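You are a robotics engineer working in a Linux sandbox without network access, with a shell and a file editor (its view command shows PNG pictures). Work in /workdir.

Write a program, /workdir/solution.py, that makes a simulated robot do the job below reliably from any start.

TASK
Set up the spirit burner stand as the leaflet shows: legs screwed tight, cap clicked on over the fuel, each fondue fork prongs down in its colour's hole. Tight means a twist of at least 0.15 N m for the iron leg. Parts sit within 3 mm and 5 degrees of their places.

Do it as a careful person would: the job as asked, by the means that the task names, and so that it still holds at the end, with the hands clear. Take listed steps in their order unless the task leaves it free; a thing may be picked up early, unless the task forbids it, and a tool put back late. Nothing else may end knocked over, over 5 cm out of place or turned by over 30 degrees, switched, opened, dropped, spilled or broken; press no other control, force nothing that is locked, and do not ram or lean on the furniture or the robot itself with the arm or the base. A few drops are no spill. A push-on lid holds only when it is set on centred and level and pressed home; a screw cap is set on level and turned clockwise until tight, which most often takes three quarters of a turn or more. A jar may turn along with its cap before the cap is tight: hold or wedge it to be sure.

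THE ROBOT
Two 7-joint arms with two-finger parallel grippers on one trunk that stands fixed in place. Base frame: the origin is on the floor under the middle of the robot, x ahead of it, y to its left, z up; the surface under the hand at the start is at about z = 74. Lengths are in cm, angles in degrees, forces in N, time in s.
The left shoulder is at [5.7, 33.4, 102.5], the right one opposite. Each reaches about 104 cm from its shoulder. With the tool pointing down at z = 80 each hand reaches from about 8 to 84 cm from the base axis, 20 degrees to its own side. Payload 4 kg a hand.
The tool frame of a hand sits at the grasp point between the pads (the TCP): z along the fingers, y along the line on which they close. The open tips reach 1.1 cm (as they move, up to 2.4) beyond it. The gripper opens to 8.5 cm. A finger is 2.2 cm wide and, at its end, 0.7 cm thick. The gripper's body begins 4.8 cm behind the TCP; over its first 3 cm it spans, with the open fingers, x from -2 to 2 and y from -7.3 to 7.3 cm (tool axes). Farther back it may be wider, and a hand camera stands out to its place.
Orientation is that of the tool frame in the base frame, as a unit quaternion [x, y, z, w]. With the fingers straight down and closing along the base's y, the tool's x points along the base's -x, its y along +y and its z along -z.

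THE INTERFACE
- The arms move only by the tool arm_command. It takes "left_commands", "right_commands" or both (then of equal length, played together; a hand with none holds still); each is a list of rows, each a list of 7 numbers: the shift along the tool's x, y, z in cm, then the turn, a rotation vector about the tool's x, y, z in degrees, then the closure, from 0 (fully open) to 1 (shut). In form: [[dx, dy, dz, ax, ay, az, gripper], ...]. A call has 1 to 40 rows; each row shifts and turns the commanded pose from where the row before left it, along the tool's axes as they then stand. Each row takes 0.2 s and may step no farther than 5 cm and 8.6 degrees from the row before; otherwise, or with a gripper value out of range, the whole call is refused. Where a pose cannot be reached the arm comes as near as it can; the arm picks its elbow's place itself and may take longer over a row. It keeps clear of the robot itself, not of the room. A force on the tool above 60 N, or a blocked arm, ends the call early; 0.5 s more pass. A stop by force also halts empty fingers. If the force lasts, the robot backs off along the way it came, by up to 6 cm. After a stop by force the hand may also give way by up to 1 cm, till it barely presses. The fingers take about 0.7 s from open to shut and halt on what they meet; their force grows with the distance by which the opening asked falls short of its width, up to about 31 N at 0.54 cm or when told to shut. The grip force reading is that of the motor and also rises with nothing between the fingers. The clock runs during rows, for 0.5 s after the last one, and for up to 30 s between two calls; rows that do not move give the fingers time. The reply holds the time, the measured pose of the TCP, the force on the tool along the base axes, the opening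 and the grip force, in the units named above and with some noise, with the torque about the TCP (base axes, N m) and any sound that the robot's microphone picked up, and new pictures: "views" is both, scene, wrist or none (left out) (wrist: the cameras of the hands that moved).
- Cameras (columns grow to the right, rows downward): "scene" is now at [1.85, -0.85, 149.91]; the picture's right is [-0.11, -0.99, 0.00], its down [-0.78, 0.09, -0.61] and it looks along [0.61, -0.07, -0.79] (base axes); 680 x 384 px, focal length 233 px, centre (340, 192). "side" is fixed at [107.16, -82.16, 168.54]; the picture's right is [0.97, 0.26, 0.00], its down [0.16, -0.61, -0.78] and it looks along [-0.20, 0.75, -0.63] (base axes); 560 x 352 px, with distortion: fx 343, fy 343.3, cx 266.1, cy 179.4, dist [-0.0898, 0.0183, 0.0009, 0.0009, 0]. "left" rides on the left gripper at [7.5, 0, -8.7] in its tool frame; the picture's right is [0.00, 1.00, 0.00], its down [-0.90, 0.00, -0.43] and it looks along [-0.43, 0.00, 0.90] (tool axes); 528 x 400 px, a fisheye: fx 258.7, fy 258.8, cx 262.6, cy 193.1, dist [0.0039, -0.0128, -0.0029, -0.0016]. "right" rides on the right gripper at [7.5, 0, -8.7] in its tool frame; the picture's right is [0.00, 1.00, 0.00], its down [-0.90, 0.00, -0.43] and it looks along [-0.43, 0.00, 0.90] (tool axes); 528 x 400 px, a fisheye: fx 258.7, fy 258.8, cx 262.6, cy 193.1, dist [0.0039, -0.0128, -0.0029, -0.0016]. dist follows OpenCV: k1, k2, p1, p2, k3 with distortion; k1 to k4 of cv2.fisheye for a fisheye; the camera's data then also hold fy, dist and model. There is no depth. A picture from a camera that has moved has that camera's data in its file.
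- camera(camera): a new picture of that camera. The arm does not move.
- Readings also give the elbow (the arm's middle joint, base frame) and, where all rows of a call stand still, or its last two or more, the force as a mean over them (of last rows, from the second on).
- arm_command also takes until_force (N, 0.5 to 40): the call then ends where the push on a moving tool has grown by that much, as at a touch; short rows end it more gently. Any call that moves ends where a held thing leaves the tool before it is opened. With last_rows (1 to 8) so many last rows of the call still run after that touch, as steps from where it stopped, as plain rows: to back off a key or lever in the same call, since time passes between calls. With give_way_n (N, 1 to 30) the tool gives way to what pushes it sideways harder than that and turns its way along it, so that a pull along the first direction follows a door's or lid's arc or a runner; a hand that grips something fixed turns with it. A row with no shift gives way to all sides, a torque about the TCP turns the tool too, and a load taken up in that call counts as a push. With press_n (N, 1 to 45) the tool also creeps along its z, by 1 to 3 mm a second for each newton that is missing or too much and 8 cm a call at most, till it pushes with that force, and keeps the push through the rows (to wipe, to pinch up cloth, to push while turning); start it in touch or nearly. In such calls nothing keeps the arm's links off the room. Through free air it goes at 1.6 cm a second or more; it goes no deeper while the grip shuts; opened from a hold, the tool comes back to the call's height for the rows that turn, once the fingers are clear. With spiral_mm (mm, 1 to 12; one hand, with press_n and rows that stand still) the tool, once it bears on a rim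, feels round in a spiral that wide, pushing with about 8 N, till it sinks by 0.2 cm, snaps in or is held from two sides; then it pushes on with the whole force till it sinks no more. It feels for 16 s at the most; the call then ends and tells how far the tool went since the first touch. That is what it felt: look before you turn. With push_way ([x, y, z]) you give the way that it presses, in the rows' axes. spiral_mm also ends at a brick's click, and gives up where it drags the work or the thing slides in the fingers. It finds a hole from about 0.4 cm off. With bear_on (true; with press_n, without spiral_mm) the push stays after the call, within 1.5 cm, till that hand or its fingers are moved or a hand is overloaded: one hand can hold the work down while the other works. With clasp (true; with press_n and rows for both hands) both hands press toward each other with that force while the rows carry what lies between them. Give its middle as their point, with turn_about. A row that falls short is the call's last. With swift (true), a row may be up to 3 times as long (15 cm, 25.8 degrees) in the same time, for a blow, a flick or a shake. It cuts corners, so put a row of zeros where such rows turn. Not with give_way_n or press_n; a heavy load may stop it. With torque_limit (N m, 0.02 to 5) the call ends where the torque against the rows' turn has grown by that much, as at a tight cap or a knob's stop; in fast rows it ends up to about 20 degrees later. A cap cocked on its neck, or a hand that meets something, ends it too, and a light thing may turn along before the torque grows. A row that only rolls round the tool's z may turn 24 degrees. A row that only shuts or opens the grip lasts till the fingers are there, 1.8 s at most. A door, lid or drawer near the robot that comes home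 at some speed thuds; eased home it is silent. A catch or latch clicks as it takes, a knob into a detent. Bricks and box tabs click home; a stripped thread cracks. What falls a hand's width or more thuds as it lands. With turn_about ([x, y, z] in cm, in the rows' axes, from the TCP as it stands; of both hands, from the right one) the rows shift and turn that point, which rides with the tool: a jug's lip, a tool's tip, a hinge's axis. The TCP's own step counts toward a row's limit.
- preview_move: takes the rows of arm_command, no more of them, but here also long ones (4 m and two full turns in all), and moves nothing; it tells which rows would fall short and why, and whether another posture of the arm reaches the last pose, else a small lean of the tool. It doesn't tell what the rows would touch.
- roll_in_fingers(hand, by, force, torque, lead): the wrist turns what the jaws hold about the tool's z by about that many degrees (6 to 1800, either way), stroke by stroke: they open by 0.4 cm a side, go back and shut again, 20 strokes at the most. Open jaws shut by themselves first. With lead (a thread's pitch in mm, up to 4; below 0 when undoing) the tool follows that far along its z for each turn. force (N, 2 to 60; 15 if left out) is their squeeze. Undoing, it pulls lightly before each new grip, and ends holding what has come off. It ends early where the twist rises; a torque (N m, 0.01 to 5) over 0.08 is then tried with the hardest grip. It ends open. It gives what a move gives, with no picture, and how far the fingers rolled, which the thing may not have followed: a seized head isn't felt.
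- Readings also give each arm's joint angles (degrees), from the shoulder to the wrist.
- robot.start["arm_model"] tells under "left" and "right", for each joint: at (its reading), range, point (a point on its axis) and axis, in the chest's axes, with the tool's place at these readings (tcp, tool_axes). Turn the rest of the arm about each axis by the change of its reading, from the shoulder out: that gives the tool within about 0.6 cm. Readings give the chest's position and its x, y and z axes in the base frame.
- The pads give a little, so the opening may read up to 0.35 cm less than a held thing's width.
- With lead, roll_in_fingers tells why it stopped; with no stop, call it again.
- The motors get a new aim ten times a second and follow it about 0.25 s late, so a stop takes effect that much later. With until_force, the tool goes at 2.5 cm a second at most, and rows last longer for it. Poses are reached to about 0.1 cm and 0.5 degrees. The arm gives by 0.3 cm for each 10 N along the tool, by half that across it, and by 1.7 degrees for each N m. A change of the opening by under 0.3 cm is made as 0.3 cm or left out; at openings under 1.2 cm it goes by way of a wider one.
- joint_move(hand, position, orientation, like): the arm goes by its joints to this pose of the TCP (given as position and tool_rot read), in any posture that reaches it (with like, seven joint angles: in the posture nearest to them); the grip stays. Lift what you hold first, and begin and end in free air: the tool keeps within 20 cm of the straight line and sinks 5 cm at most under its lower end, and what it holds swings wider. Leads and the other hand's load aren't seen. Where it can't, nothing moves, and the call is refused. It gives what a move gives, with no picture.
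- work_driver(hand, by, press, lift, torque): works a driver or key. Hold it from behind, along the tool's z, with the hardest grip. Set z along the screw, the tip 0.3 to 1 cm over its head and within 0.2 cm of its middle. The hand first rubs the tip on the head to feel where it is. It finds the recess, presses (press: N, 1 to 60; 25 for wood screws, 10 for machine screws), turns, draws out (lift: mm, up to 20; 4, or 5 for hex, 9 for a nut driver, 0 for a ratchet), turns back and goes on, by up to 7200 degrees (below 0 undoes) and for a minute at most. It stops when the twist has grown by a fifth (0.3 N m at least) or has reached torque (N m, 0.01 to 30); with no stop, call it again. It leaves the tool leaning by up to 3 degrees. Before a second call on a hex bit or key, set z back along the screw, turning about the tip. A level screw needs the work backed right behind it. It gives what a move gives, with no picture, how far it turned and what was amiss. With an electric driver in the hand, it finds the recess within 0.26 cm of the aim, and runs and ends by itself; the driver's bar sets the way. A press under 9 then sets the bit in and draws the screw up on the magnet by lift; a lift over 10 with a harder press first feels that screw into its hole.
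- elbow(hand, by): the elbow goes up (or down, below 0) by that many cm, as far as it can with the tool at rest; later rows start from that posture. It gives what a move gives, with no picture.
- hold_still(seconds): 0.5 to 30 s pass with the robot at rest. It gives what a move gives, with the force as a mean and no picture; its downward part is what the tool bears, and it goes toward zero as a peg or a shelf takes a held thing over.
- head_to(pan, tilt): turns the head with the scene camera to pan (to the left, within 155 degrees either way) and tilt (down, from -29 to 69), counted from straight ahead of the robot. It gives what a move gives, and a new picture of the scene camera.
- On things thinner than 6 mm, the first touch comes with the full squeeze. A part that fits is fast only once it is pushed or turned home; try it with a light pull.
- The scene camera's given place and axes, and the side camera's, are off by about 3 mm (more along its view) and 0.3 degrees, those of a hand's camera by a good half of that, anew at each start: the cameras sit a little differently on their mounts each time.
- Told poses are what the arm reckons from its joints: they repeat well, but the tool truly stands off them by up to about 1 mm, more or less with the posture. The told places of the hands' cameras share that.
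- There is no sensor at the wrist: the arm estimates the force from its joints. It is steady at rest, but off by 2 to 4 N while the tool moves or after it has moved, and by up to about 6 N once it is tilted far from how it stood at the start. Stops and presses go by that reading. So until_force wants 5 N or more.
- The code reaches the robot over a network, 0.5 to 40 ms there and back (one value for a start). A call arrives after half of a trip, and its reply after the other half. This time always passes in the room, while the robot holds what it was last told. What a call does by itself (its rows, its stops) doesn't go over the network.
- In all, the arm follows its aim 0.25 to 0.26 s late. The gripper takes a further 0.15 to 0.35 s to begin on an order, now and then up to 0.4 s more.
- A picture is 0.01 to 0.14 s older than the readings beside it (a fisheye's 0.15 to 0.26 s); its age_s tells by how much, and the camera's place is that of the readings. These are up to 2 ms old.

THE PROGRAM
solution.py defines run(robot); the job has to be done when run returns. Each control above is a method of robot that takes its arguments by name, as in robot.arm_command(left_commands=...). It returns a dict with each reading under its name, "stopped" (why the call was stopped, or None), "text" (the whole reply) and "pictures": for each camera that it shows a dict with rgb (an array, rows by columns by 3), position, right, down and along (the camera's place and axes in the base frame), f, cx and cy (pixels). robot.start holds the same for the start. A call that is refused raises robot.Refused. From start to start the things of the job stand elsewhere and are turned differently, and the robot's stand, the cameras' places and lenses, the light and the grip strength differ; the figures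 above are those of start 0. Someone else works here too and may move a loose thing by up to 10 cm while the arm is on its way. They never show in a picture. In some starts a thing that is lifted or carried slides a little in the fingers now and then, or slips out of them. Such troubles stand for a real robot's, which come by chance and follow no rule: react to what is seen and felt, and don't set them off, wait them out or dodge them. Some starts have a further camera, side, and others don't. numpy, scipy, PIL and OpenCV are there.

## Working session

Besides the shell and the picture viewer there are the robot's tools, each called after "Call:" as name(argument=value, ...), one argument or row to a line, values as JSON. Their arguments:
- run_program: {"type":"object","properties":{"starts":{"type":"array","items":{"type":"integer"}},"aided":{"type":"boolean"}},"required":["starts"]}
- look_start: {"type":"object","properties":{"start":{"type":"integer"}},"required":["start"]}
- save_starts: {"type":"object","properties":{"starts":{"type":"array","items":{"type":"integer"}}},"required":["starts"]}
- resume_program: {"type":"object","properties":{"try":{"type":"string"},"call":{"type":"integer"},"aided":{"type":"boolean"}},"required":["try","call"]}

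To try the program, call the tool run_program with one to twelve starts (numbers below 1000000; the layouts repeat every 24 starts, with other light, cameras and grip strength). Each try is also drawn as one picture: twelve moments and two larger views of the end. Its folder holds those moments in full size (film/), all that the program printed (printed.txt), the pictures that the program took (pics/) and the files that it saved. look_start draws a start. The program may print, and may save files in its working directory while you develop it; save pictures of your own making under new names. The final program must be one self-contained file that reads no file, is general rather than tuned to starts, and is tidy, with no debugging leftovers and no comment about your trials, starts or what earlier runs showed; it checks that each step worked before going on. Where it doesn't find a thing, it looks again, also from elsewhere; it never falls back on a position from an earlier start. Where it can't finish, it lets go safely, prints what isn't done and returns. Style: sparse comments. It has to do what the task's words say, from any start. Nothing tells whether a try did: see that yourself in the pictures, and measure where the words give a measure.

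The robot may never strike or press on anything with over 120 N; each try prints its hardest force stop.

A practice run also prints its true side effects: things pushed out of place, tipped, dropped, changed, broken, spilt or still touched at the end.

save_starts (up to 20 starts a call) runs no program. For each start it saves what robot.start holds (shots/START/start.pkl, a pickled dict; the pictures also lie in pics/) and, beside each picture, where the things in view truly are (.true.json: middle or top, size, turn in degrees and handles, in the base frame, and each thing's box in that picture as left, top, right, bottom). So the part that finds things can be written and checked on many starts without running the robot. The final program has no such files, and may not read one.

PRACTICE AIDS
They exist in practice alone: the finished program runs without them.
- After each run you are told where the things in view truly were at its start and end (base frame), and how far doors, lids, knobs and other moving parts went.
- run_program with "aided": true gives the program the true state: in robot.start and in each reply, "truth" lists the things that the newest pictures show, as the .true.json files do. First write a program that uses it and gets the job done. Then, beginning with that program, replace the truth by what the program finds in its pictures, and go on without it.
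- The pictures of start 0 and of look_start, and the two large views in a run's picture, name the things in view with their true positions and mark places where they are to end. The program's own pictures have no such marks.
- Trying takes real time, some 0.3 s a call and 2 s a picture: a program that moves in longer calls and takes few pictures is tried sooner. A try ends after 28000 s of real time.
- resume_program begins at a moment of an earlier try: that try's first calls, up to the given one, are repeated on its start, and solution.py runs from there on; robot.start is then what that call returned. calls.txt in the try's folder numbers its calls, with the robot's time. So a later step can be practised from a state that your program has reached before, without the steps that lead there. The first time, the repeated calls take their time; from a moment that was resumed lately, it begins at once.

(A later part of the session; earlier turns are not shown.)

Call:
run_program(
  starts=[248,249,250,251,252,253,254,255,256,257,258,259],
)

```text
start 248: the program ran to its end; ended at 1503 s after 807 calls; force stops 0; side effects: none; picture: runs/067_start248/film.png
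truly, at the start (base frame, cm): fondue board middle [49.3, 4.6, 77.5], turned -2.0 degrees; burner cup middle [72.5, 7.6, 75.2], turned -149.0 degrees; fuel tin middle [75.3, -11.8, 75.4], turned 151.0 degrees; pot ring middle [48.9, 36.0, 74.7], turned 78.0 degrees; small caquelon middle [79.9, 48.9, 77.4], turned 63.0 degrees; red dipping fork middle [55.7, -15.1, 76.1], turned -83.0 degrees; yellow dipping fork middle [56.2, -19.3, 76.1], turned -83.0 degrees; green dipping fork middle [56.7, -23.4, 76.1], turned -83.0 degrees; blue dipping fork middle [57.2, -27.6, 76.1], turned -83.0 degrees; iron leg middle [73.6, 25.6, 75.3], turned 108.0 degrees; iron leg middle [39.7, 20.4, 75.3], turned 154.0 degrees; iron leg middle [74.1, 15.9, 75.3], turned -7.0 degrees; burner cap middle [78.1, -31.2, 75.1], turned -49.0 degrees; fork rest middle [54.5, -21.6, 75.0], turned -83.0 degrees
truly, at the end (base frame, cm): fondue board middle [48.9, 4.7, 77.5], turned -3.0 degrees; burner cup middle [45.1, 5.0, 77.2], turned -179.0 degrees; fuel tin middle [45.1, 5.0, 77.8], turned -109.0 degrees; pot ring middle [45.2, 4.9, 85.3], turned 116.0 degrees; small caquelon middle [42.7, 2.4, 88.9], turned -134.0 degrees; red dipping fork middle [60.0, -1.6, 87.0], turned 117.0 degrees; yellow dipping fork middle [59.1, 1.4, 87.0], turned -34.0 degrees; green dipping fork middle [59.4, 5.6, 87.0], turned -34.0 degrees; blue dipping fork middle [59.7, 9.5, 87.0], turned -33.0 degrees; iron leg middle [39.4, 2.1, 80.7], turned 72.0 degrees; iron leg middle [45.5, 11.3, 80.7], turned 164.0 degrees; iron leg middle [50.5, 1.4, 80.7], turned 57.0 degrees; burner cap middle [45.1, 5.0, 78.5], turned 70.0 degrees

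start 249: the program ran to its end; ended at 1719 s after 978 calls; force stops 0; side effects: none; picture: runs/067_start249/film.png
truly, at the start (base frame, cm): fondue board middle [59.8, -1.0, 77.5], turned 19.0 degrees; burner cup middle [48.2, 22.4, 75.2], turned -25.0 degrees; fuel tin middle [34.2, 25.0, 75.4], turned -77.0 degrees; pot ring middle [74.5, -37.3, 74.7], turned 173.0 degrees; small caquelon middle [47.4, -41.5, 77.4], turned 92.0 degrees; red dipping fork middle [67.4, 18.1, 76.1], turned 87.0 degrees; yellow dipping fork middle [67.6, 22.3, 76.1], turned 87.0 degrees; green dipping fork middle [67.9, 26.5, 76.1], turned 87.0 degrees; blue dipping fork middle [68.1, 30.7, 76.1], turned 87.0 degrees; iron leg middle [84.4, 0.0, 75.3], turned 58.0 degrees; iron leg middle [62.4, -33.8, 75.3], turned 97.0 degrees; iron leg middle [63.2, -19.6, 75.3], turned 159.0 degrees; burner cap middle [58.1, 38.5, 75.1], turned -177.0 degrees; fork rest middle [69.8, 24.3, 75.0], turned 87.0 degrees; leaflet middle [31.6, -5.8, 87.3], turned 91.0 degrees
truly, at the end (base frame, cm): fondue board middle [59.8, -1.0, 77.5], turned 19.0 degrees; burner cup middle [56.3, -2.3, 77.2], turned -37.0 degrees; fuel tin middle [56.3, -2.2, 77.8], turned -105.0 degrees; pot ring middle [56.3, -2.2, 85.3], turned 139.0 degrees; small caquelon middle [55.2, -5.4, 88.9], turned -111.0 degrees; red dipping fork middle [72.5, -3.3, 87.0], turned 79.0 degrees; yellow dipping fork middle [71.3, 0.6, 87.0], turned 94.0 degrees; green dipping fork middle [69.2, 3.8, 87.0], turned -11.0 degrees; blue dipping fork middle [67.9, 7.7, 87.0], turned -11.0 degrees; iron leg middle [62.5, -3.4, 80.7], turned -66.0 degrees; iron leg middle [54.2, 3.8, 80.7], turned 140.0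 degrees; iron leg middle [52.0, -7.0, 80.7], turned 167.0 degrees; burner cap middle [56.3, -2.3, 78.5], turned 140.0 degrees
1478 s: the green fork slipped out of the fingers

start 250: the program ran to its end; ended at 1583 s after 825 calls; force stops 0; side effects: none; picture: runs/067_start250/film.png
truly, at the start (base frame, cm): fondue board middle [50.3, 3.5, 77.5], turned -115.0 degrees; burner cup middle [71.7, -27.7, 75.2], turned 24.0 degrees; fuel tin middle [79.3, -23.2, 75.4], turned -153.0 degrees; pot ring middle [57.6, 47.6, 74.7], turned -6.0 degrees; small caquelon middle [80.9, 42.5, 77.4], turned 85.0 degrees; red dipping fork middle [54.0, -17.5, 76.1], turned -85.0 degrees; yellow dipping fork middle [54.4, -21.7, 76.1], turned -85.0 degrees; green dipping fork middle [54.8, -25.8, 76.1], turned -85.0 degrees; blue dipping fork middle [55.2, -30.0, 76.1], turned -85.0 degrees; iron leg middle [72.7, 5.6, 75.3], turned 52.0 degrees; iron leg middle [52.0, 34.0, 75.3], turned 179.0 degrees; iron leg middle [71.9, 21.2, 75.3], turned -99.0 degrees; burner cap middle [62.2, -42.3, 75.1], turned -132.0 degrees; fork rest middle [52.6, -23.9, 75.0], turned -85.0 degrees
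truly, at the end (base frame, cm): fondue board middle [50.1, 3.3, 77.5], turned -115.0 degrees; burner cup middle [51.7, 6.8, 77.2], turned 71.0 degrees; fuel tin middle [51.8, 6.8, 77.8], turned -65.0 degrees; pot ring middle [51.8, 6.7, 85.3], turned 5.0 degrees; small caquelon middle [50.3, 9.8, 88.9], turned 114.0 degrees; red dipping fork middle [40.6, -3.5, 87.0], turned 125.0 degrees; yellow dipping fork middle [44.1, -5.1, 87.0], turned 140.0 degrees; green dipping fork middle [46.8, -7.7, 87.0], turned -55.0 degrees; blue dipping fork middle [50.5, -9.5, 87.0], turned -41.0 degrees; iron leg middle [46.5, 3.0, 80.7], turned -59.0 degrees; iron leg middle [57.5, 4.0, 80.7], turned -143.0 degrees; iron leg middle [51.2, 13.1, 80.7], turned -35.0 degrees; burner cap middle [51.7, 6.8, 78.5], turned -86.0 degrees
314 s: the leg 1 is not where it was

start 251: the program ran to its end; ended at 1920 s after 950 calls; force stops 0; side effects: none; picture: runs/067_start251/film.png
truly, at the start (base frame, cm): fondue board middle [52.0, 9.5, 77.5], turned 162.0 degrees; burner cup middle [84.1, -13.0, 75.2], turned -133.0 degrees; fuel tin middle [49.1, -28.7, 75.4], turned -110.0 degrees; pot ring middle [47.5, 41.4, 74.7], turned -53.0 degrees; small caquelon middle [80.3, 59.3, 77.4], turned 114.0 degrees; red dipping fork middle [66.2, -7.6, 76.1], turned -90.0 degrees; yellow dipping fork middle [66.1, -11.8, 76.1], turned -90.0 degrees; green dipping fork middle [66.1, -16.0, 76.1], turned -90.0 degrees; blue dipping fork middle [66.1, -20.2, 76.1], turned -90.0 degrees; iron leg middle [66.3, 40.7, 75.3], turned 81.0 degrees; iron leg middle [76.4, 24.2, 75.3], turned -157.0 degrees; iron leg middle [82.8, 40.9, 75.3], turned 155.0 degrees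; burner cap middle [68.0, -33.1, 75.1], turned -137.0 degrees
truly, at the end (base frame, cm): fondue board middle [52.0, 9.5, 77.5], turned 161.0 degrees; burner cup middle [55.6, 8.3, 77.2], turned -35.0 degrees; fuel tin middle [55.6, 8.3, 77.8], turned -85.0 degrees; pot ring middle [51.7, 11.7, 79.3], turned 31.0 degrees; small caquelon middle [80.3, 59.3, 77.4], turned 114.0 degrees; red dipping fork middle [66.2, -7.6, 76.1], turned -90.0 degrees; yellow dipping fork middle [66.1, -11.8, 76.1], turned -90.0 degrees; green dipping fork middle [66.1, -16.0, 76.1], turned -90.0 degrees; blue dipping fork middle [66.1, -20.2, 76.1], turned -90.0 degrees; iron leg middle [53.5, 2.2, 80.7], turned 69.0 degrees; iron leg middle [51.3, 13.1, 80.7], turned 92.0 degrees; iron leg middle [61.8, 9.5, 80.7], turned 93.0 degrees; burner cap middle [55.6, 8.3, 78.5], turned -96.0 degrees
188 s: the burner cup slipped out of the fingers
1174 s: the pot ring slipped out of the fingers
1732 s: no way is found to bring the pot ring to its place
1749 s: no way is found to bring the pot ring to its place
1764 s: no way is found to bring the pot ring to its place
1778 s: no way is found to bring the pot ring to its place
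1791 s: no way is found to bring the pot ring to its place
1806 s: no way is found to bring the pot ring to its place
1820 s: no way is found to bring the pot ring to its place
1834 s: no way is found to bring the pot ring to its place
1849 s: no way is found to bring the pot ring to its place
1865 s: no way is found to bring the pot ring to its place
1881 s: no way is found to bring the pot ring to its place
1897 s: no way is found to bring the pot ring to its place
1912 s: no way is found to bring the pot ring to its place
Not done: fit the pot ring; fit the caquelon; fit the red fork; fit the yellow fork; fit the green fork; fit the blue fork; check the stand

start 252: the program ran to its end; ended at 1716 s after 941 calls; force stops 0; side effects: none; picture: runs/067_start252/film.png
truly, at the start (base frame, cm): fondue board middle [61.3, 0.4, 77.5], turned 173.0 degrees; burner cup middle [48.8, 16.7, 75.2], turned -164.0 degrees; fuel tin middle [49.0, 25.7, 75.4], turned 101.0 degrees; pot ring middle [64.5, -40.6, 74.7], turned 89.0 degrees; small caquelon middle [37.7, -41.1, 77.4], turned 103.0 degrees; red dipping fork middle [70.6, 21.6, 76.1], turned 84.0 degrees; yellow dipping fork middle [71.1, 25.8, 76.1], turned 84.0 degrees; green dipping fork middle [71.6, 29.9, 76.1], turned 84.0 degrees; blue dipping fork middle [72.0, 34.1, 76.1], turned 84.0 degrees; iron leg middle [89.7, -21.3, 75.3], turned -4.0 degrees; iron leg middle [72.9, -20.7, 75.3], turned 138.0 degrees; iron leg middle [54.8, -17.5, 75.3], turned -105.0 degrees; burner cap middle [37.9, 24.9, 75.1], turned -122.0 degrees; leaflet middle [31.1, -4.5, 87.3], turned 90.0 degrees
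truly, at the end (base frame, cm): fondue board middle [57.6, 1.4, 77.5], turned 173.0 degrees; burner cup middle [61.4, 1.0, 77.2], turned -172.0 degrees; fuel tin middle [61.4, 1.0, 77.8], turned 95.0 degrees; pot ring middle [61.2, 1.0, 85.3], turned 173.0 degrees; small caquelon middle [63.8, 3.5, 88.9], turned 43.0 degrees; red dipping fork middle [47.3, 8.3, 87.0], turned -37.0 degrees; yellow dipping fork middle [47.6, 5.2, 87.0], turned 128.0 degrees; green dipping fork middle [47.2, 1.3, 87.0], turned 127.0 degrees; blue dipping fork middle [46.7, -3.5, 87.0], turned 53.0 degrees; iron leg middle [56.2, 4.8, 80.7], turned -75.0 degrees; iron leg middle [67.2, 3.4, 80.7], turned -35.0 degrees; iron leg middle [60.5, -5.4, 80.7], turned -75.0 degrees; burner cap middle [61.4, 1.0, 78.5], turned -146.0 degrees

start 253: the program ran to its end; ended at 1647 s after 915 calls; force stops 0; side effects: none; picture: runs/067_start253/film.png
truly, at the start (base frame, cm): fondue board middle [62.5, -0.9, 77.5], turned 87.0 degrees; burner cup middle [41.2, 29.8, 75.2], turned 167.0 degrees; fuel tin middle [75.5, 40.8, 75.4], turned -117.0 degrees; pot ring middle [79.4, -40.5, 74.7], turned -67.0 degrees; small caquelon middle [41.5, -39.5, 77.4], turned 84.0 degrees; red dipping fork middle [68.3, 17.7, 76.1], turned 89.0 degrees; yellow dipping fork middle [68.4, 21.9, 76.1], turned 89.0 degrees; green dipping fork middle [68.4, 26.1, 76.1], turned 89.0 degrees; blue dipping fork middle [68.5, 30.3, 76.1], turned 89.0 degrees; iron leg middle [85.6, -4.8, 75.3], turned -52.0 degrees; iron leg middle [75.2, -24.1, 75.3], turned -134.0 degrees; iron leg middle [56.9, -24.0, 75.3], turned -12.0 degrees; burner cap middle [46.2, -2.2, 75.1], turned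 -125.0 degrees; leaflet middle [31.1, -4.5, 87.3], turned 90.0 degrees
truly, at the end (base frame, cm): fondue board middle [62.4, -1.0, 77.5], turned 87.0 degrees; burner cup middle [62.2, -4.6, 77.2], turned 154.0 degrees; fuel tin middle [62.2, -4.6, 77.8], turned -163.0 degrees; pot ring middle [62.1, -4.7, 85.3], turned -33.0 degrees; small caquelon middle [64.8, -7.3, 88.9], turned -43.0 degrees; red dipping fork middle [69.1, 8.8, 87.0], turned 12.0 degrees; yellow dipping fork middle [65.5, 9.9, 87.0], turned 116.0 degrees; green dipping fork middle [61.5, 10.2, 87.0], turned 116.0 degrees; blue dipping fork middle [57.4, 10.3, 87.0], turned 117.0 degrees; iron leg middle [65.1, -10.4, 80.7], turned -103.0 degrees; iron leg middle [55.8, -4.4, 80.7], turned -57.0 degrees; iron leg middle [65.7, 0.7, 80.7], turned -42.0 degrees; burner cap middle [62.2, -4.6, 78.5], turned -147.0 degrees

start 254: the program ran to its end; ended at 5560 s after 2682 calls; force stops 0; side effects: none; picture: runs/067_start254/film.png
truly, at the start (base frame, cm): fondue board middle [52.4, 1.9, 77.5], turned -82.0 degrees; burner cup middle [74.9, -7.6, 75.2], turned -117.0 degrees; fuel tin middle [71.6, -20.1, 75.4], turned -73.0 degrees; pot ring middle [47.4, 36.9, 74.7], turned -154.0 degrees; small caquelon middle [83.0, 41.2, 77.4], turned -87.0 degrees; red dipping fork middle [55.6, -18.4, 76.1], turned -99.0 degrees; yellow dipping fork middle [55.0, -22.6, 76.1], turned -99.0 degrees; green dipping fork middle [54.3, -26.7, 76.1], turned -99.0 degrees; blue dipping fork middle [53.7, -30.9, 76.1], turned -99.0 degrees; iron leg middle [39.2, 21.9, 75.3], turned -29.0 degrees; iron leg middle [67.9, 13.9, 75.3], turned -102.0 degrees; iron leg middle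 [70.5, 3.4, 75.3], turned 25.0 degrees; burner cap middle [79.6, -33.4, 75.1], turned -138.0 degrees; fork rest middle [52.7, -24.3, 75.0], turned -99.0 degrees
truly, at the end (base frame, cm): fondue board middle [51.7, 7.2, 77.5], turned -63.0 degrees; burner cup middle [50.0, 10.4, 77.2], turned -32.0 degrees; fuel tin middle [49.9, 10.4, 77.8], turned -31.0 degrees; pot ring middle [49.4, 10.6, 86.2], turned -170.0 degrees; small caquelon middle [83.0, 41.2, 77.4], turned -87.0 degrees; red dipping fork middle [55.6, -18.4, 76.1], turned -99.0 degrees; yellow dipping fork middle [55.0, -22.6, 76.1], turned -99.0 degrees; green dipping fork middle [54.3, -26.7, 76.1], turned -99.0 degrees; blue dipping fork middle [53.7, -30.9, 76.1], turned -99.0 degrees; iron leg middle [55.7, 13.4, 80.7], turned 75.0 degrees; iron leg middle [44.6, 14.0, 80.7], turned -44.0 degrees; iron leg middle [49.7, 4.1, 80.7], turned 22.0 degrees; burner cap middle [50.0, 10.4, 78.5], turned -21.0 degrees
601 s: the board is not where it was
the leg 2 met something on the way down
1214 s: the pot ring slipped out of the fingers
1829 s: the pot ring is not where it was
2603 s: the pot ring is nowhere to be seen
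3054 s: the pot ring is not where it was
3122 s: the pot ring is not where it was
3178 s: the pot ring has moved
3207 s: the pot ring is not where it was
3265 s: the pot ring is not where it was
3326 s: the pot ring is not where it was
3388 s: the pot ring is not where it was
3464 s: the pot ring is not where it was
3962 s: no way is found to bring the pot ring to its place
4703 s: the pot ring is nowhere to be seen
5540 s: the pot ring is nowhere to be seen
Not done: fit the pot ring; fit the caquelon; fit the red fork; fit the yellow fork; fit the green fork; fit the blue fork; check the stand

start 255: the program ran to its end; ended at 1422 s after 757 calls; force stops 0; side effects: none; picture: runs/067_start255/film.png
truly, at the start (base frame, cm): fondue board middle [45.9, 2.6, 77.5], turned -60.0 degrees; burner cup middle [66.1, -11.6, 75.2], turned -178.0 degrees; fuel tin middle [74.9, -32.2, 75.4], turned -68.0 degrees; pot ring middle [48.4, 41.8, 74.7], turned 84.0 degrees; small caquelon middle [77.1, 43.2, 77.4], turned -70.0 degrees; red dipping fork middle [60.6, -19.5, 76.1], turned -98.0 degrees; yellow dipping fork middle [60.0, -23.6, 76.1], turned -98.0 degrees; green dipping fork middle [59.3, -27.8, 76.1], turned -98.0 degrees; blue dipping fork middle [58.7, -31.9, 76.1], turned -98.0 degrees; iron leg middle [79.1, 21.6, 75.3], turned 84.0 degrees; iron leg middle [38.8, 25.7, 75.3], turned -100.0 degrees; iron leg middle [49.1, 26.2, 75.3], turned 164.0 degrees; burner cap middle [53.4, -40.4, 75.1], turned 176.0 degrees; fork rest middle [57.7, -25.4, 75.0], turned -98.0 degrees
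truly, at the end (base frame, cm): fondue board middle [45.4, 2.4, 77.5], turned -59.0 degrees; burner cup middle [43.5, 5.6, 77.2], turned -142.0 degrees; fuel tin middle [43.5, 5.5, 77.8], turned -20.0 degrees; pot ring middle [43.5, 5.7, 85.3], turned 61.0 degrees; small caquelon middle [39.8, 6.2, 88.9], turned 171.0 degrees; red dipping fork middle [45.5, -10.4, 87.0], turned -29.0 degrees; yellow dipping fork middle [48.9, -8.4, 87.0], turned -29.0 degrees; green dipping fork middle [52.3, -6.2, 87.0], turned -29.0 degrees; blue dipping fork middle [55.7, -4.2, 87.0], turned -29.0 degrees; iron leg middle [43.6, -0.8, 80.7], turned 80.0 degrees; iron leg middle [37.8, 8.7, 80.7], turned 82.0 degrees; iron leg middle [48.9, 9.0, 80.7], turned 173.0 degrees; burner cap middle [43.5, 5.6, 78.5], turned -143.0 degrees

start 256: the program ran to its end; ended at 1482 s after 815 calls; force stops 0; side effects: none; picture: runs/067_start256/film.png
truly, at the start (base frame, cm): fondue board middle [53.1, 0.7, 77.5], turned 97.0 degrees; burner cup middle [70.5, -10.1, 75.2], turned -39.0 degrees; fuel tin middle [83.6, -29.1, 75.4], turned -75.0 degrees; pot ring middle [45.7, 43.9, 74.7], turned 41.0 degrees; small caquelon middle [80.5, 40.0, 77.4], turned 173.0 degrees; red dipping fork middle [58.9, -19.0, 76.1], turned -86.0 degrees; yellow dipping fork middle [59.1, -23.2, 76.1], turned -86.0 degrees; green dipping fork middle [59.4, -27.3, 76.1], turned -86.0 degrees; blue dipping fork middle [59.6, -31.5, 76.1], turned -86.0 degrees; iron leg middle [57.0, 21.2, 75.3], turned 59.0 degrees; iron leg middle [71.3, 5.6, 75.3], turned 168.0 degrees; iron leg middle [39.0, 22.0, 75.3], turned 129.0 degrees; burner cap middle [77.9, -42.5, 75.1],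 turned 26.0 degrees; fork rest middle [57.3, -25.4, 75.0], turned -86.0 degrees
truly, at the end (base frame, cm): fondue board middle [53.1, 0.6, 77.5], turned 97.0 degrees; burner cup middle [53.6, -3.1, 77.2], turned -16.0 degrees; fuel tin middle [53.7, -3.1, 77.8], turned 38.0 degrees; pot ring middle [53.5, -3.1, 85.3], turned -143.0 degrees; small caquelon middle [56.3, -5.0, 88.9], turned -34.0 degrees; red dipping fork middle [58.3, 12.4, 87.0], turned 126.0 degrees; yellow dipping fork middle [54.3, 11.9, 87.0], turned 126.0 degrees; green dipping fork middle [50.2, 11.5, 87.0], turned 126.0 degrees; blue dipping fork middle [46.3, 11.0, 87.0], turned 127.0 degrees; iron leg middle [56.0, 2.8, 80.7], turned 67.0 degrees; iron leg middle [57.4, -8.2, 80.7], turned 50.0 degrees; iron leg middle [47.2, -3.9, 80.7], turned 50.0 degrees; burner cap middle [53.6, -3.1, 78.5], turned 125.0 degrees
561 s: the leg 2 slipped out of the fingers
831 s: the leg 3 slipped out of the fingers

start 257: the program ran to its end; ended at 1749 s after 991 calls; force stops 0; side effects: none; picture: runs/067_start257/film.png
truly, at the start (base frame, cm): fondue board middle [64.5, -9.2, 77.5], turned 90.0 degrees; burner cup middle [52.2, 36.8, 75.2], turned -118.0 degrees; fuel tin middle [70.1, 33.5, 75.4], turned 107.0 degrees; pot ring middle [65.3, -33.2, 74.7], turned -177.0 degrees; small caquelon middle [48.9, -40.1, 77.4], turned -90.0 degrees; red dipping fork middle [69.0, 12.9, 76.1], turned 87.0 degrees; yellow dipping fork middle [69.2, 17.1, 76.1], turned 87.0 degrees; green dipping fork middle [69.4, 21.3, 76.1], turned 87.0 degrees; blue dipping fork middle [69.6, 25.5, 76.1], turned 87.0 degrees; iron leg middle [81.3, 3.4, 75.3], turned 74.0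 degrees; iron leg middle [83.3, -26.5, 75.3], turned -59.0 degrees; iron leg middle [50.0, -12.6, 75.3], turned 78.0 degrees; burner cap middle [29.6, 22.8, 75.1], turned -19.0 degrees; leaflet middle [35.7, -3.9, 87.3], turned 87.0 degrees; fork rest middle [71.3, 19.1, 75.0], turned 87.0 degrees
truly, at the end (base frame, cm): fondue board middle [64.5, -9.2, 77.5], turned 90.0 degrees; burner cup middle [64.5, -13.0, 77.2], turned -61.0 degrees; fuel tin middle [64.5, -13.0, 77.8], turned 133.0 degrees; pot ring middle [64.5, -13.0, 85.3], turned -151.0 degrees; small caquelon middle [67.0, -15.3, 88.9], turned -41.0 degrees; red dipping fork middle [70.8, 0.9, 87.0], turned 13.0 degrees; yellow dipping fork middle [67.2, 1.8, 87.0], turned 120.0 degrees; green dipping fork middle [63.1, 1.8, 87.0], turned 120.0 degrees; blue dipping fork middle [58.5, 1.0, 87.0], turned -1.0 degrees; iron leg middle [67.7, -7.4, 80.7], turned 59.0 degrees; iron leg middle [67.6, -18.5, 80.7], turned -16.0 degrees; iron leg middle [58.0, -12.9, 80.7], turned 107.0 degrees; burner cap middle [64.5, -13.0, 78.5], turned -15.0 degrees
140 s: the burner cup slipped out of the fingers
924 s: the leg 3 slipped out of the fingers

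start 258: the program ran to its end; ended at 1506 s after 825 calls; force stops 0; side effects: none; picture: runs/067_start258/film.png
truly, at the start (base frame, cm): fondue board middle [53.8, -2.4, 77.5], turned 128.0 degrees; burner cup middle [74.8, -45.2, 75.2], turned -95.0 degrees; fuel tin middle [87.6, -35.7, 75.4], turned -123.0 degrees; pot ring middle [57.3, 39.5, 74.7], turned 27.0 degrees; small caquelon middle [83.0, 40.4, 77.4], turned -19.0 degrees; red dipping fork middle [65.8, -23.1, 76.1], turned -89.0 degrees; yellow dipping fork middle [65.9, -27.3, 76.1], turned -89.0 degrees; green dipping fork middle [66.0, -31.5, 76.1], turned -89.0 degrees; blue dipping fork middle [66.0, -35.7, 76.1], turned -89.0 degrees; iron leg middle [76.3, 17.4, 75.3], turned 109.0 degrees; iron leg middle [61.0, 18.9, 75.3], turned -168.0 degrees; iron leg middle [76.8, -4.0, 75.3], turned 35.0 degrees; burner cap middle [63.3, -43.5, 75.1], turned 65.0 degrees; fork rest middle [63.9, -29.4, 75.0], turned -89.0 degrees
truly, at the end (base frame, cm): fondue board middle [53.0, -2.2, 77.5], turned 125.0 degrees; burner cup middle [55.2, -5.3, 77.2], turned -41.0 degrees; fuel tin middle [55.3, -5.2, 77.8], turned -75.0 degrees; pot ring middle [55.1, -5.3, 85.3], turned 5.0 degrees; small caquelon middle [58.5, -5.7, 88.9], turned -6.0 degrees; red dipping fork middle [51.5, 9.4, 87.0], turned -25.0 degrees; yellow dipping fork middle [48.8, 8.3, 87.0], turned 154.0 degrees; green dipping fork middle [45.4, 5.8, 87.0], turned 155.0 degrees; blue dipping fork middle [41.9, 3.8, 87.0], turned -175.0 degrees; iron leg middle [60.9, -8.0, 80.7], turned 73.0 degrees; iron leg middle [54.6, 1.1, 80.7], turned 81.0 degrees; iron leg middle [49.9, -8.9, 80.7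], turned 57.0 degrees; burner cap middle [55.2, -5.3, 78.5], turned 97.0 degrees

start 259: the program ran to its end; ended at 1735 s after 972 calls; force stops 0; side effects: none; picture: runs/067_start259/film.png
truly, at the start (base frame, cm): fondue board middle [61.6, -3.3, 77.5], turned 39.0 degrees; burner cup middle [48.4, 19.5, 75.2], turned -145.0 degrees; fuel tin middle [48.0, 30.5, 75.4], turned 8.0 degrees; pot ring middle [76.7, -44.7, 74.7], turned -46.0 degrees; small caquelon middle [50.1, -41.6, 77.4], turned 81.0 degrees; red dipping fork middle [67.3, 21.4, 76.1], turned 78.0 degrees; yellow dipping fork middle [68.2, 25.5, 76.1], turned 78.0 degrees; green dipping fork middle [69.0, 29.6, 76.1], turned 78.0 degrees; blue dipping fork middle [69.8, 33.7, 76.1], turned 78.0 degrees; iron leg middle [84.1, -10.3, 75.3], turned 33.0 degrees; iron leg middle [69.6, -25.3, 75.3], turned -44.0 degrees; iron leg middle [51.4, -23.6, 78.7], turned 77.0 degrees; burner cap middle [38.4, 26.8, 75.1], turned -165.0 degrees; leaflet middle [33.2, -3.5, 87.3], turned 91.0 degrees
truly, at the end (base frame, cm): fondue board middle [61.5, -3.3, 77.5], turned 38.0 degrees; burner cup middle [58.6, -5.6, 77.2], turned -148.0 degrees; fuel tin middle [58.6, -5.6, 77.8], turned -1.0 degrees; pot ring middle [58.5, -5.7, 85.3], turned 38.0 degrees; small caquelon middle [58.4, -9.3, 88.9], turned -92.0 degrees; red dipping fork middle [73.8, -2.0, 87.0], turned 9.0 degrees; yellow dipping fork middle [71.3, 1.1, 87.0], turned 9.0 degrees; green dipping fork middle [68.8, 4.3, 87.0], turned 9.0 degrees; blue dipping fork middle [66.3, 7.5, 87.0], turned 8.0 degrees; iron leg middle [54.6, -0.6, 80.7], turned 88.0 degrees; iron leg middle [56.2, -11.6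, 80.7], turned -67.0 degrees; iron leg middle [64.9, -4.7, 80.7], turned 85.0 degrees; burner cap middle [58.6, -5.6, 78.5], turned 161.0 degrees
182 s: the fuel tin has moved
267 s: the burner cap slipped out of the fingers
```

```bash
cd /workdir && wc -l src/*.py && md5sum solution.py && ls runs | tail -30 && ls runs/067_start251 && cat mk.sh
```

```text
   111 src/a_base.py
    65 src/b_arm.py
   218 src/c_view.py
   128 src/c_wpaint.py
   109 src/d_solid.py
   605 src/e_parts.py
   226 src/f_plan.py
   158 src/g_arm.py
   281 src/h_sight.py
   247 src/i_choice.py
    94 src/j_finder.py
   137 src/k_handler.py
   310 src/l_job.py
     4 src/z_run.py
  2693 total
8d34fb52265edb9454e71ec0bdc13508  solution.py
064_start244
064_start245
064_start246
064_start247
065_start1140
065_start1141
065_start1142
065_start1143
065_start1144
065_start1145
065_start1146
065_start1147
066_start1148
066_start1149
066_start1150
066_start1151
066_start229
066_start236
067_start248
067_start249
067_start250
067_start251
067_start252
067_start253
067_start254
067_start255
067_start256
067_start257
067_start258
067_start259
calls.txt
film
film.png
pics
printed.txt
solution.py
#!/bin/bash
# mk.sh [steps] [run call done]: with run, the world is rebuilt as logged before that call
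cd /workdir; cat src/[a-y]_*.py > solution.py; echo -e "\n\nSTEPS = ${1:-12}" >> solution.py
if [ -n "$2" ]; then python - $2 $3 $4 >> solution.py <<'PY'
from vw import *
r=[r for r in records(sys.argv[1]) if r['n']<=int(sys.argv[2])][-1]
m=json.loads(json.dumps(start(0)['arm_model'],default=lambda a:np.asarray(a).tolist()))
print('RESUME =',dict(world={k:(v[0].tolist(),v[1].tolist()) for k,v in r['world'].items()},done=int(sys.argv[3]),model=m))
PY
else echo "RESUME = None" >> solution.py; fi
cat dev_log.py >> solution.py; python -c "import ast;ast.parse(open('solution.py').read())"
```

```bash
cd /workdir && cat src/l_job.py
```

```text
class Step:
    """A part and its place on the anchor.

    It is lowered from rise, can first meet something at entry and is in when under leeway, all above that place.
    """

    def __init__(self, part, anchor, place, rise, entry, leeway, finish=None):
        self.part, self.anchor, self.place, self.finish = part, anchor, place, finish
        self.rise, self.entry, self.leeway = rise, entry, leeway
        self.finished, self.regrips = False, 0

    @property
    def pose(self):
        return self.anchor.pose @ self.place

    def goal(self):
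        poses = self.part.places(self.pose)
        # Seen along their row, the forks hide each other.
        hidden = [isinstance(self.part, Fork) and abs(wrap(pose.yaw - self.anchor.pose.yaw - 90, 180)) < 20
                  for pose in poses]
        return Goal(poses, self.rise, isinstance(self.part, Leg), 2.0 * np.array(hidden))

    def is_met(self, extra_height=0.0):
        """Whether the part, as last seen, is in its place."""
        part, off = self.part, self.pose.inverse() @ self.part.pose
        return (norm(off.p[:2]) < part.tolerance and -part.tolerance - 0.1 < off.p[2] < part.tolerance + extra_height
                and between(off.z, UP) < 10 and abs(wrap(off.yaw, part.symmetry)) < 4.5)


class Job:
    def __init__(self, robot):
        self.link, self.world = Link(robot), World()
        self.arms = left, right = [Arm(hand, self.link, self.world) for hand in HANDS]
        left.other, right.other = right, left
        self.sight, self.chooser = Sight(self.world, self.arms), Chooser(self.world, self.arms)
        self.finder = Finder(self.link, self.world, self.arms, self.sight, self.chooser)
        self.handler = Handler(self.world, self.sight, self.chooser)
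        world, board = self.world, self.world.board
        self.steps = [Step(world.cup, board, flat(2 * UP), 9, 0.7, 0.4),
                      Step(world.tin, world.cup, flat(0.4 * UP), 9, 2.0, 1.1),
                      Step(world.cap, world.cup, flat(1.4 * UP), 9, 1.8, 0.4, self.click),
                      *(Step(leg, board, flat(stud), 5.5, 0.8, 0.58, self.screw)
                        for leg, stud in zip(world.legs, Board.studs)),
                      Step(world.ring, board, flat(10.5 * UP), 4.5, 0.9, 0.45),
                      Step(world.pot, world.ring, flat(0.82 * UP), 4.5, 0.8, 0.4),
                      *(Step(fork, board, flat(Board.holes[fork.colour] - 5 * UP), 8, 5, 2.0, self.prop)
                        for fork in world.forks)]

    def run(self):
        tasks = [("look over the table", self.begin),
                 *((f"fit the {step.part.name}", lambda step=step: self.fit(step)) for step in self.steps),
                 ("check the stand", self.review)]
        for number, (name, task) in enumerate(tasks):
            if not self.insist(task):
                print("Not done:", "; ".join(name for name, _ in tasks[number:]))
                break
        self.insist(self.stand_clear)

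    def insist(self, task, attempts=14):
        for _ in range(attempts):
            try:
                task()
                return True
            except Exception as trouble:
                print(f"{self.link.readings['clock']:.0f} s: {trouble}")
                self.recover()
        return False

    def recover(self):
        for arm in self.arms:
            try:
                if arm.load and not arm.load.fast:
                    self.handler.put_aside(arm)
                elif not arm.is_parked:
                    arm.release(min(arm.opening + 1.5, 8.5))
                    arm.line(arm.pose.back(5), 1.5, until_force=12)
            except Exception as trouble:
                print(trouble)

    def stand_clear(self):
        for arm in self.arms:
            arm.park()

    def begin(self):
        for arm in self.arms:
            if not arm.is_parked:
                arm.line(Pose(at_height(arm.pose.p, 107), arm.pose.R))
                arm.look()
        view = self.finder.head_view()
        for arm in self.arms:
            arm.look()
        self.sight.find_table(view)
        self.finder.find_leaflet()

    def fetch_board(self):
        """Slides the board nearer if a hand could not turn a leg on every stud."""
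        world, chooser = self.world, self.chooser
        for _ in range(8):
            self.finder.find(world.board)
            if chooser.stretch(world.board.pose) < 72.2 or all(leg.home for leg in world.legs):
                return
            shift, in_the_way = chooser.board_shift()
            if not in_the_way:
                self.handler.drag(chooser.drag(shift))
                continue
            part = in_the_way[0]
            plan = chooser.staging(part, part.laid, False, keep_out=chooser.board_sweep(shift))
            if not plan:
                raise Failed(f"the {part.name} cannot be moved out of the board's way")
            self.handler.move(part, plan)
        raise Failed("the board does not come within reach")

    def way_to(self, step):
        """A transfer that takes the part to its place, after moving it to where that can be done."""
        part, chooser = step.part, self.chooser
        for _ in range(7):
            self.finder.find(part)
            goal, is_fork = step.goal(), isinstance(part, Fork)
            lies = not is_fork and part.pose.z[2] < 0.7
            plan = None if lies else chooser.transfer(part, goal, True)
            if plan:
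                return plan
            plan = chooser.staging(part, part.laid if is_fork else part.stood, lies, goal)
            plan = plan or lies and chooser.staging(part, part.laid, False)
            if plan:
                self.handler.move(part, plan)
            elif not self.make_room(part, step.pose.p):
                break
        part.sure = False
        raise Failed(f"no way is found to bring the {part.name} to its place")

    def make_room(self, part, place):
        """Moves away the loose part that is nearest to this one or to its place; tells whether it could."""
        def gap(points):
            return np.minimum(norm((points - part.centre)[..., :2]), norm((points - place)[..., :2])).min(-1) - 13

        loose = [other for other in self.world.known([part]) if isinstance(other, Part) and other.home is None]
        for other in sorted(loose, key=lambda other: gap(other.pose @ other.skin)):
            plan = gap(other.pose @ other.skin) < 0 and self.chooser.staging(other, other.laid, False, keep_out=gap)
            if plan:
                self.handler.move(other, plan)
                return True
        return False

    def fit(self, step):
        part, world, handler = step.part, self.world, self.handler
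        self.finder.refresh()
        self.fetch_board()
        if part is world.pot:
            step.place = flat(step.place.p, world.board.pose.yaw + 230 - world.ring.pose.yaw)
        part.hints += [step.pose] * step.finished
        self.finder.find(part)
        if (step.finished or not isinstance(part, (Cap, Leg))) and step.is_met():
            return self.fasten(step)
        step.finished, on_stud = False, isinstance(part, Leg) and step.is_met(step.leeway)
        plan = self.way_to(step)
        arm, step.place = plan.arm, step.anchor.pose.inverse() @ plan.goal
        if on_stud:
            handler.take(part, plan)
        else:
            handler.pick(part, plan)
            self.check_hold(arm.load)
            arm.travel(plan.above_goal, plan.way)
            self.link.sounds.clear()
            self.insert(arm, step)
        if step.finish:
            step.finish(arm)
        step.finished = True
        handler.let_go(arm)
        if isinstance(part, Fork):
            self.straighten(step)
        else:
            self.verify(step, arm.look())

    def check_hold(self, load):
        if isinstance(load.part, Leg) and load.slide > 1.1:
            raise Failed(f"the {load.part.name} has slid too far to be screwed in")

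    def insert(self, arm, step):
        part, handler = step.part, self.handler
        for beyond in (0, 0, 0.2, -0.2):
            self.aim(arm, step)
            height = handler.lower(arm, step.pose + beyond * unit(np.cross(arm.pose.R[:, 1], UP)), step.entry)
            if isinstance(part, Leg):
                # The top of the stud may have pushed it up in the fingers.
                handler.check_load(arm, arm.look())
                height = max(height, part.pose.p[2] - step.pose.p[2])
            if -0.5 < height < step.leeway:
                return
            if 0 < height < step.entry + 0.5 and not isinstance(part, Fork):
                on_stud = handler.feel(arm) and isinstance(part, Leg)
                if part.pose.p[2] - step.pose.p[2] < step.leeway + 0.33 * on_stud:
                    return
            arm.line(arm.pose + (step.pose.p[2] + step.rise - part.pose.p[2]) * UP)
        raise Failed(f"the {part.name} does not go into its place")

    def aim(self, arm, step):
        """Measures the held part and its place, from above it and again from close over it."""
        world, part, anchor, views = self.world, step.part, step.anchor, []
        for height in (None, step.entry + 1.0):
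            if height is not None:
                self.handler.bring_to(arm, step.pose + height * UP)
            view = arm.look()
            self.handler.check_load(arm, view)
            self.check_hold(arm.load)
            for solid in part.solids:
                view.hide(part.pose @ solid.skin())
            views.append(view)
            if not self.follow_board(views, [part]):
                world.board.sure = False
                if not self.sight.locate(world.board, view):
                    raise Failed("the board is not where it was")
                views = [view]
            if anchor is not world.board:
                expected = world.board.pose @ anchor.home
                fit = self.sight.fit(anchor, views, expected, [0.06, 0.06, 0, 0, 0, 0], (2.5, 2), skip=[part])
                anchor.pose = fit.pose if fit.score > 0.5 else anchor.pose

    def follow_board(self, views, skip=()):
        """Corrects the board's pose, which should not have changed much; false if it is plainly not there."""
        board = self.world.board
        fit = self.sight.fit(board, views, board.pose, [0.3, 0.3, 0, 0, 0, 1], (10, *NARROW), skip=skip)
        if fit.score > 0.5:
            self.world.put(board, fit.pose)
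        return fit.score > 0.5 or fit.count < 40

    def fasten(self, step):
        """From now on the part goes along with the board."""
        part = step.part
        part.pose = part.pose if isinstance(part, (Pot, Fork)) else step.pose
        part.home = self.world.board.pose.inverse() @ part.pose

    def verify(self, step, view=None):
        """Checks by sight that the part has stayed in its place; returns the view that shows it."""
        part, used = step.part, []
        for _ in range(4):
            part.pose, part.home = step.pose, None
            if view is None:
                arm, joints = self.chooser.viewpoint(part, used)
                if arm is None:
                    break
                view = self.finder.view_from(arm, joints)
            if self.follow_board([view]):
                part.pose = step.pose
                if self.sight.locate(part, view, 0) and step.is_met():
                    self.fasten(step)
                    return view
            used.append(view.pose.p)
            view = None
        part.sure = self.world.board.sure = False
        raise Failed(f"the {part.name} is not seen in its place")

    def review(self):
        """Looks at the parts that stand loose and rights them, in rounds, as righting one may disturb another."""
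        view = None
        for step in self.steps * 3:
            if step.part.home is None:
                view = self.fit(step)
            elif isinstance(step.part, (Pot, Fork)):
                view = self.verify(step, view)
                if isinstance(step.part, Fork) and step.part.lean > 4.5:
                    view = self.straighten(step)

    def click(self, arm):
        for force in (32, 42):
            if "snap" not in " ".join(self.link.sounds):
                arm.rows(np.zeros((8, 6)), press_n=force)
        if "snap" not in " ".join(self.link.sounds):
            raise Failed("the cap does not click")
        arm.line(arm.pose + 0.05 * UP)

    def screw(self, arm):
        """Turns the leg till it is tight; between bouts the fingers go back to the middle of its collar."""
        arm.load.fast, height = True, self.world.board.pose.p[2] + Board.studs[0, 2] + Leg.collar + 1.5
        for bout in range(5):
            text = arm.call("roll_in_fingers", hand=arm.hand, by=1800, force=25, torque=0.22, lead=0.8)["text"]
            slip = re.search(r"at about ([\d.]+) N m", text)
            if "rose to the torque" in text or bout > 1 and slip and float(slip[1]) > 0.165:
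                return
            if arm.opening < Leg.width / 4:
                arm.load.part.dropped()
                raise Failed("the leg has come off its stud")
            if abs(arm.pose.p[2] - height) > 0.4:
                arm.grip(Leg.width + 0.8)
                arm.line(Pose(at_height(arm.pose.p, height), arm.pose.R), 0.5, until_force=9)
        raise Failed("the leg does not get tight")

    def prop(self, arm):
        """Brings the fork's points to the side of the hole on which it leans, so that it stays upright."""
        fork, pads = arm.load.part.pose, arm.load.in_tool.inverse() @ (1.7 * UP)
        aside = 0.046 * pads[2] * unit(np.cross(arm.pose.R[:, 1], UP))
        for shift in (0.4 * UP, aside + 0.4 * UP, aside + 0.05 * UP):
            self.handler.bring_to(arm, fork + shift)

    def straighten(self, step):
        """Measures the fork's lean and, while that is too much, takes it by its handle and props it anew."""
        fork, handler = step.part, self.handler
        self.verify(step)
        while fork.lean > 4.3 and step.regrips < 4:
            plan = self.chooser.regrip(fork)
            if not plan:
                return
            step.regrips += 1
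            handler.take(fork, plan)
            handler.lower(plan.arm, step.pose, 0.1)
            self.prop(plan.arm)
            handler.let_go(plan.arm)
            self.verify(step)
```

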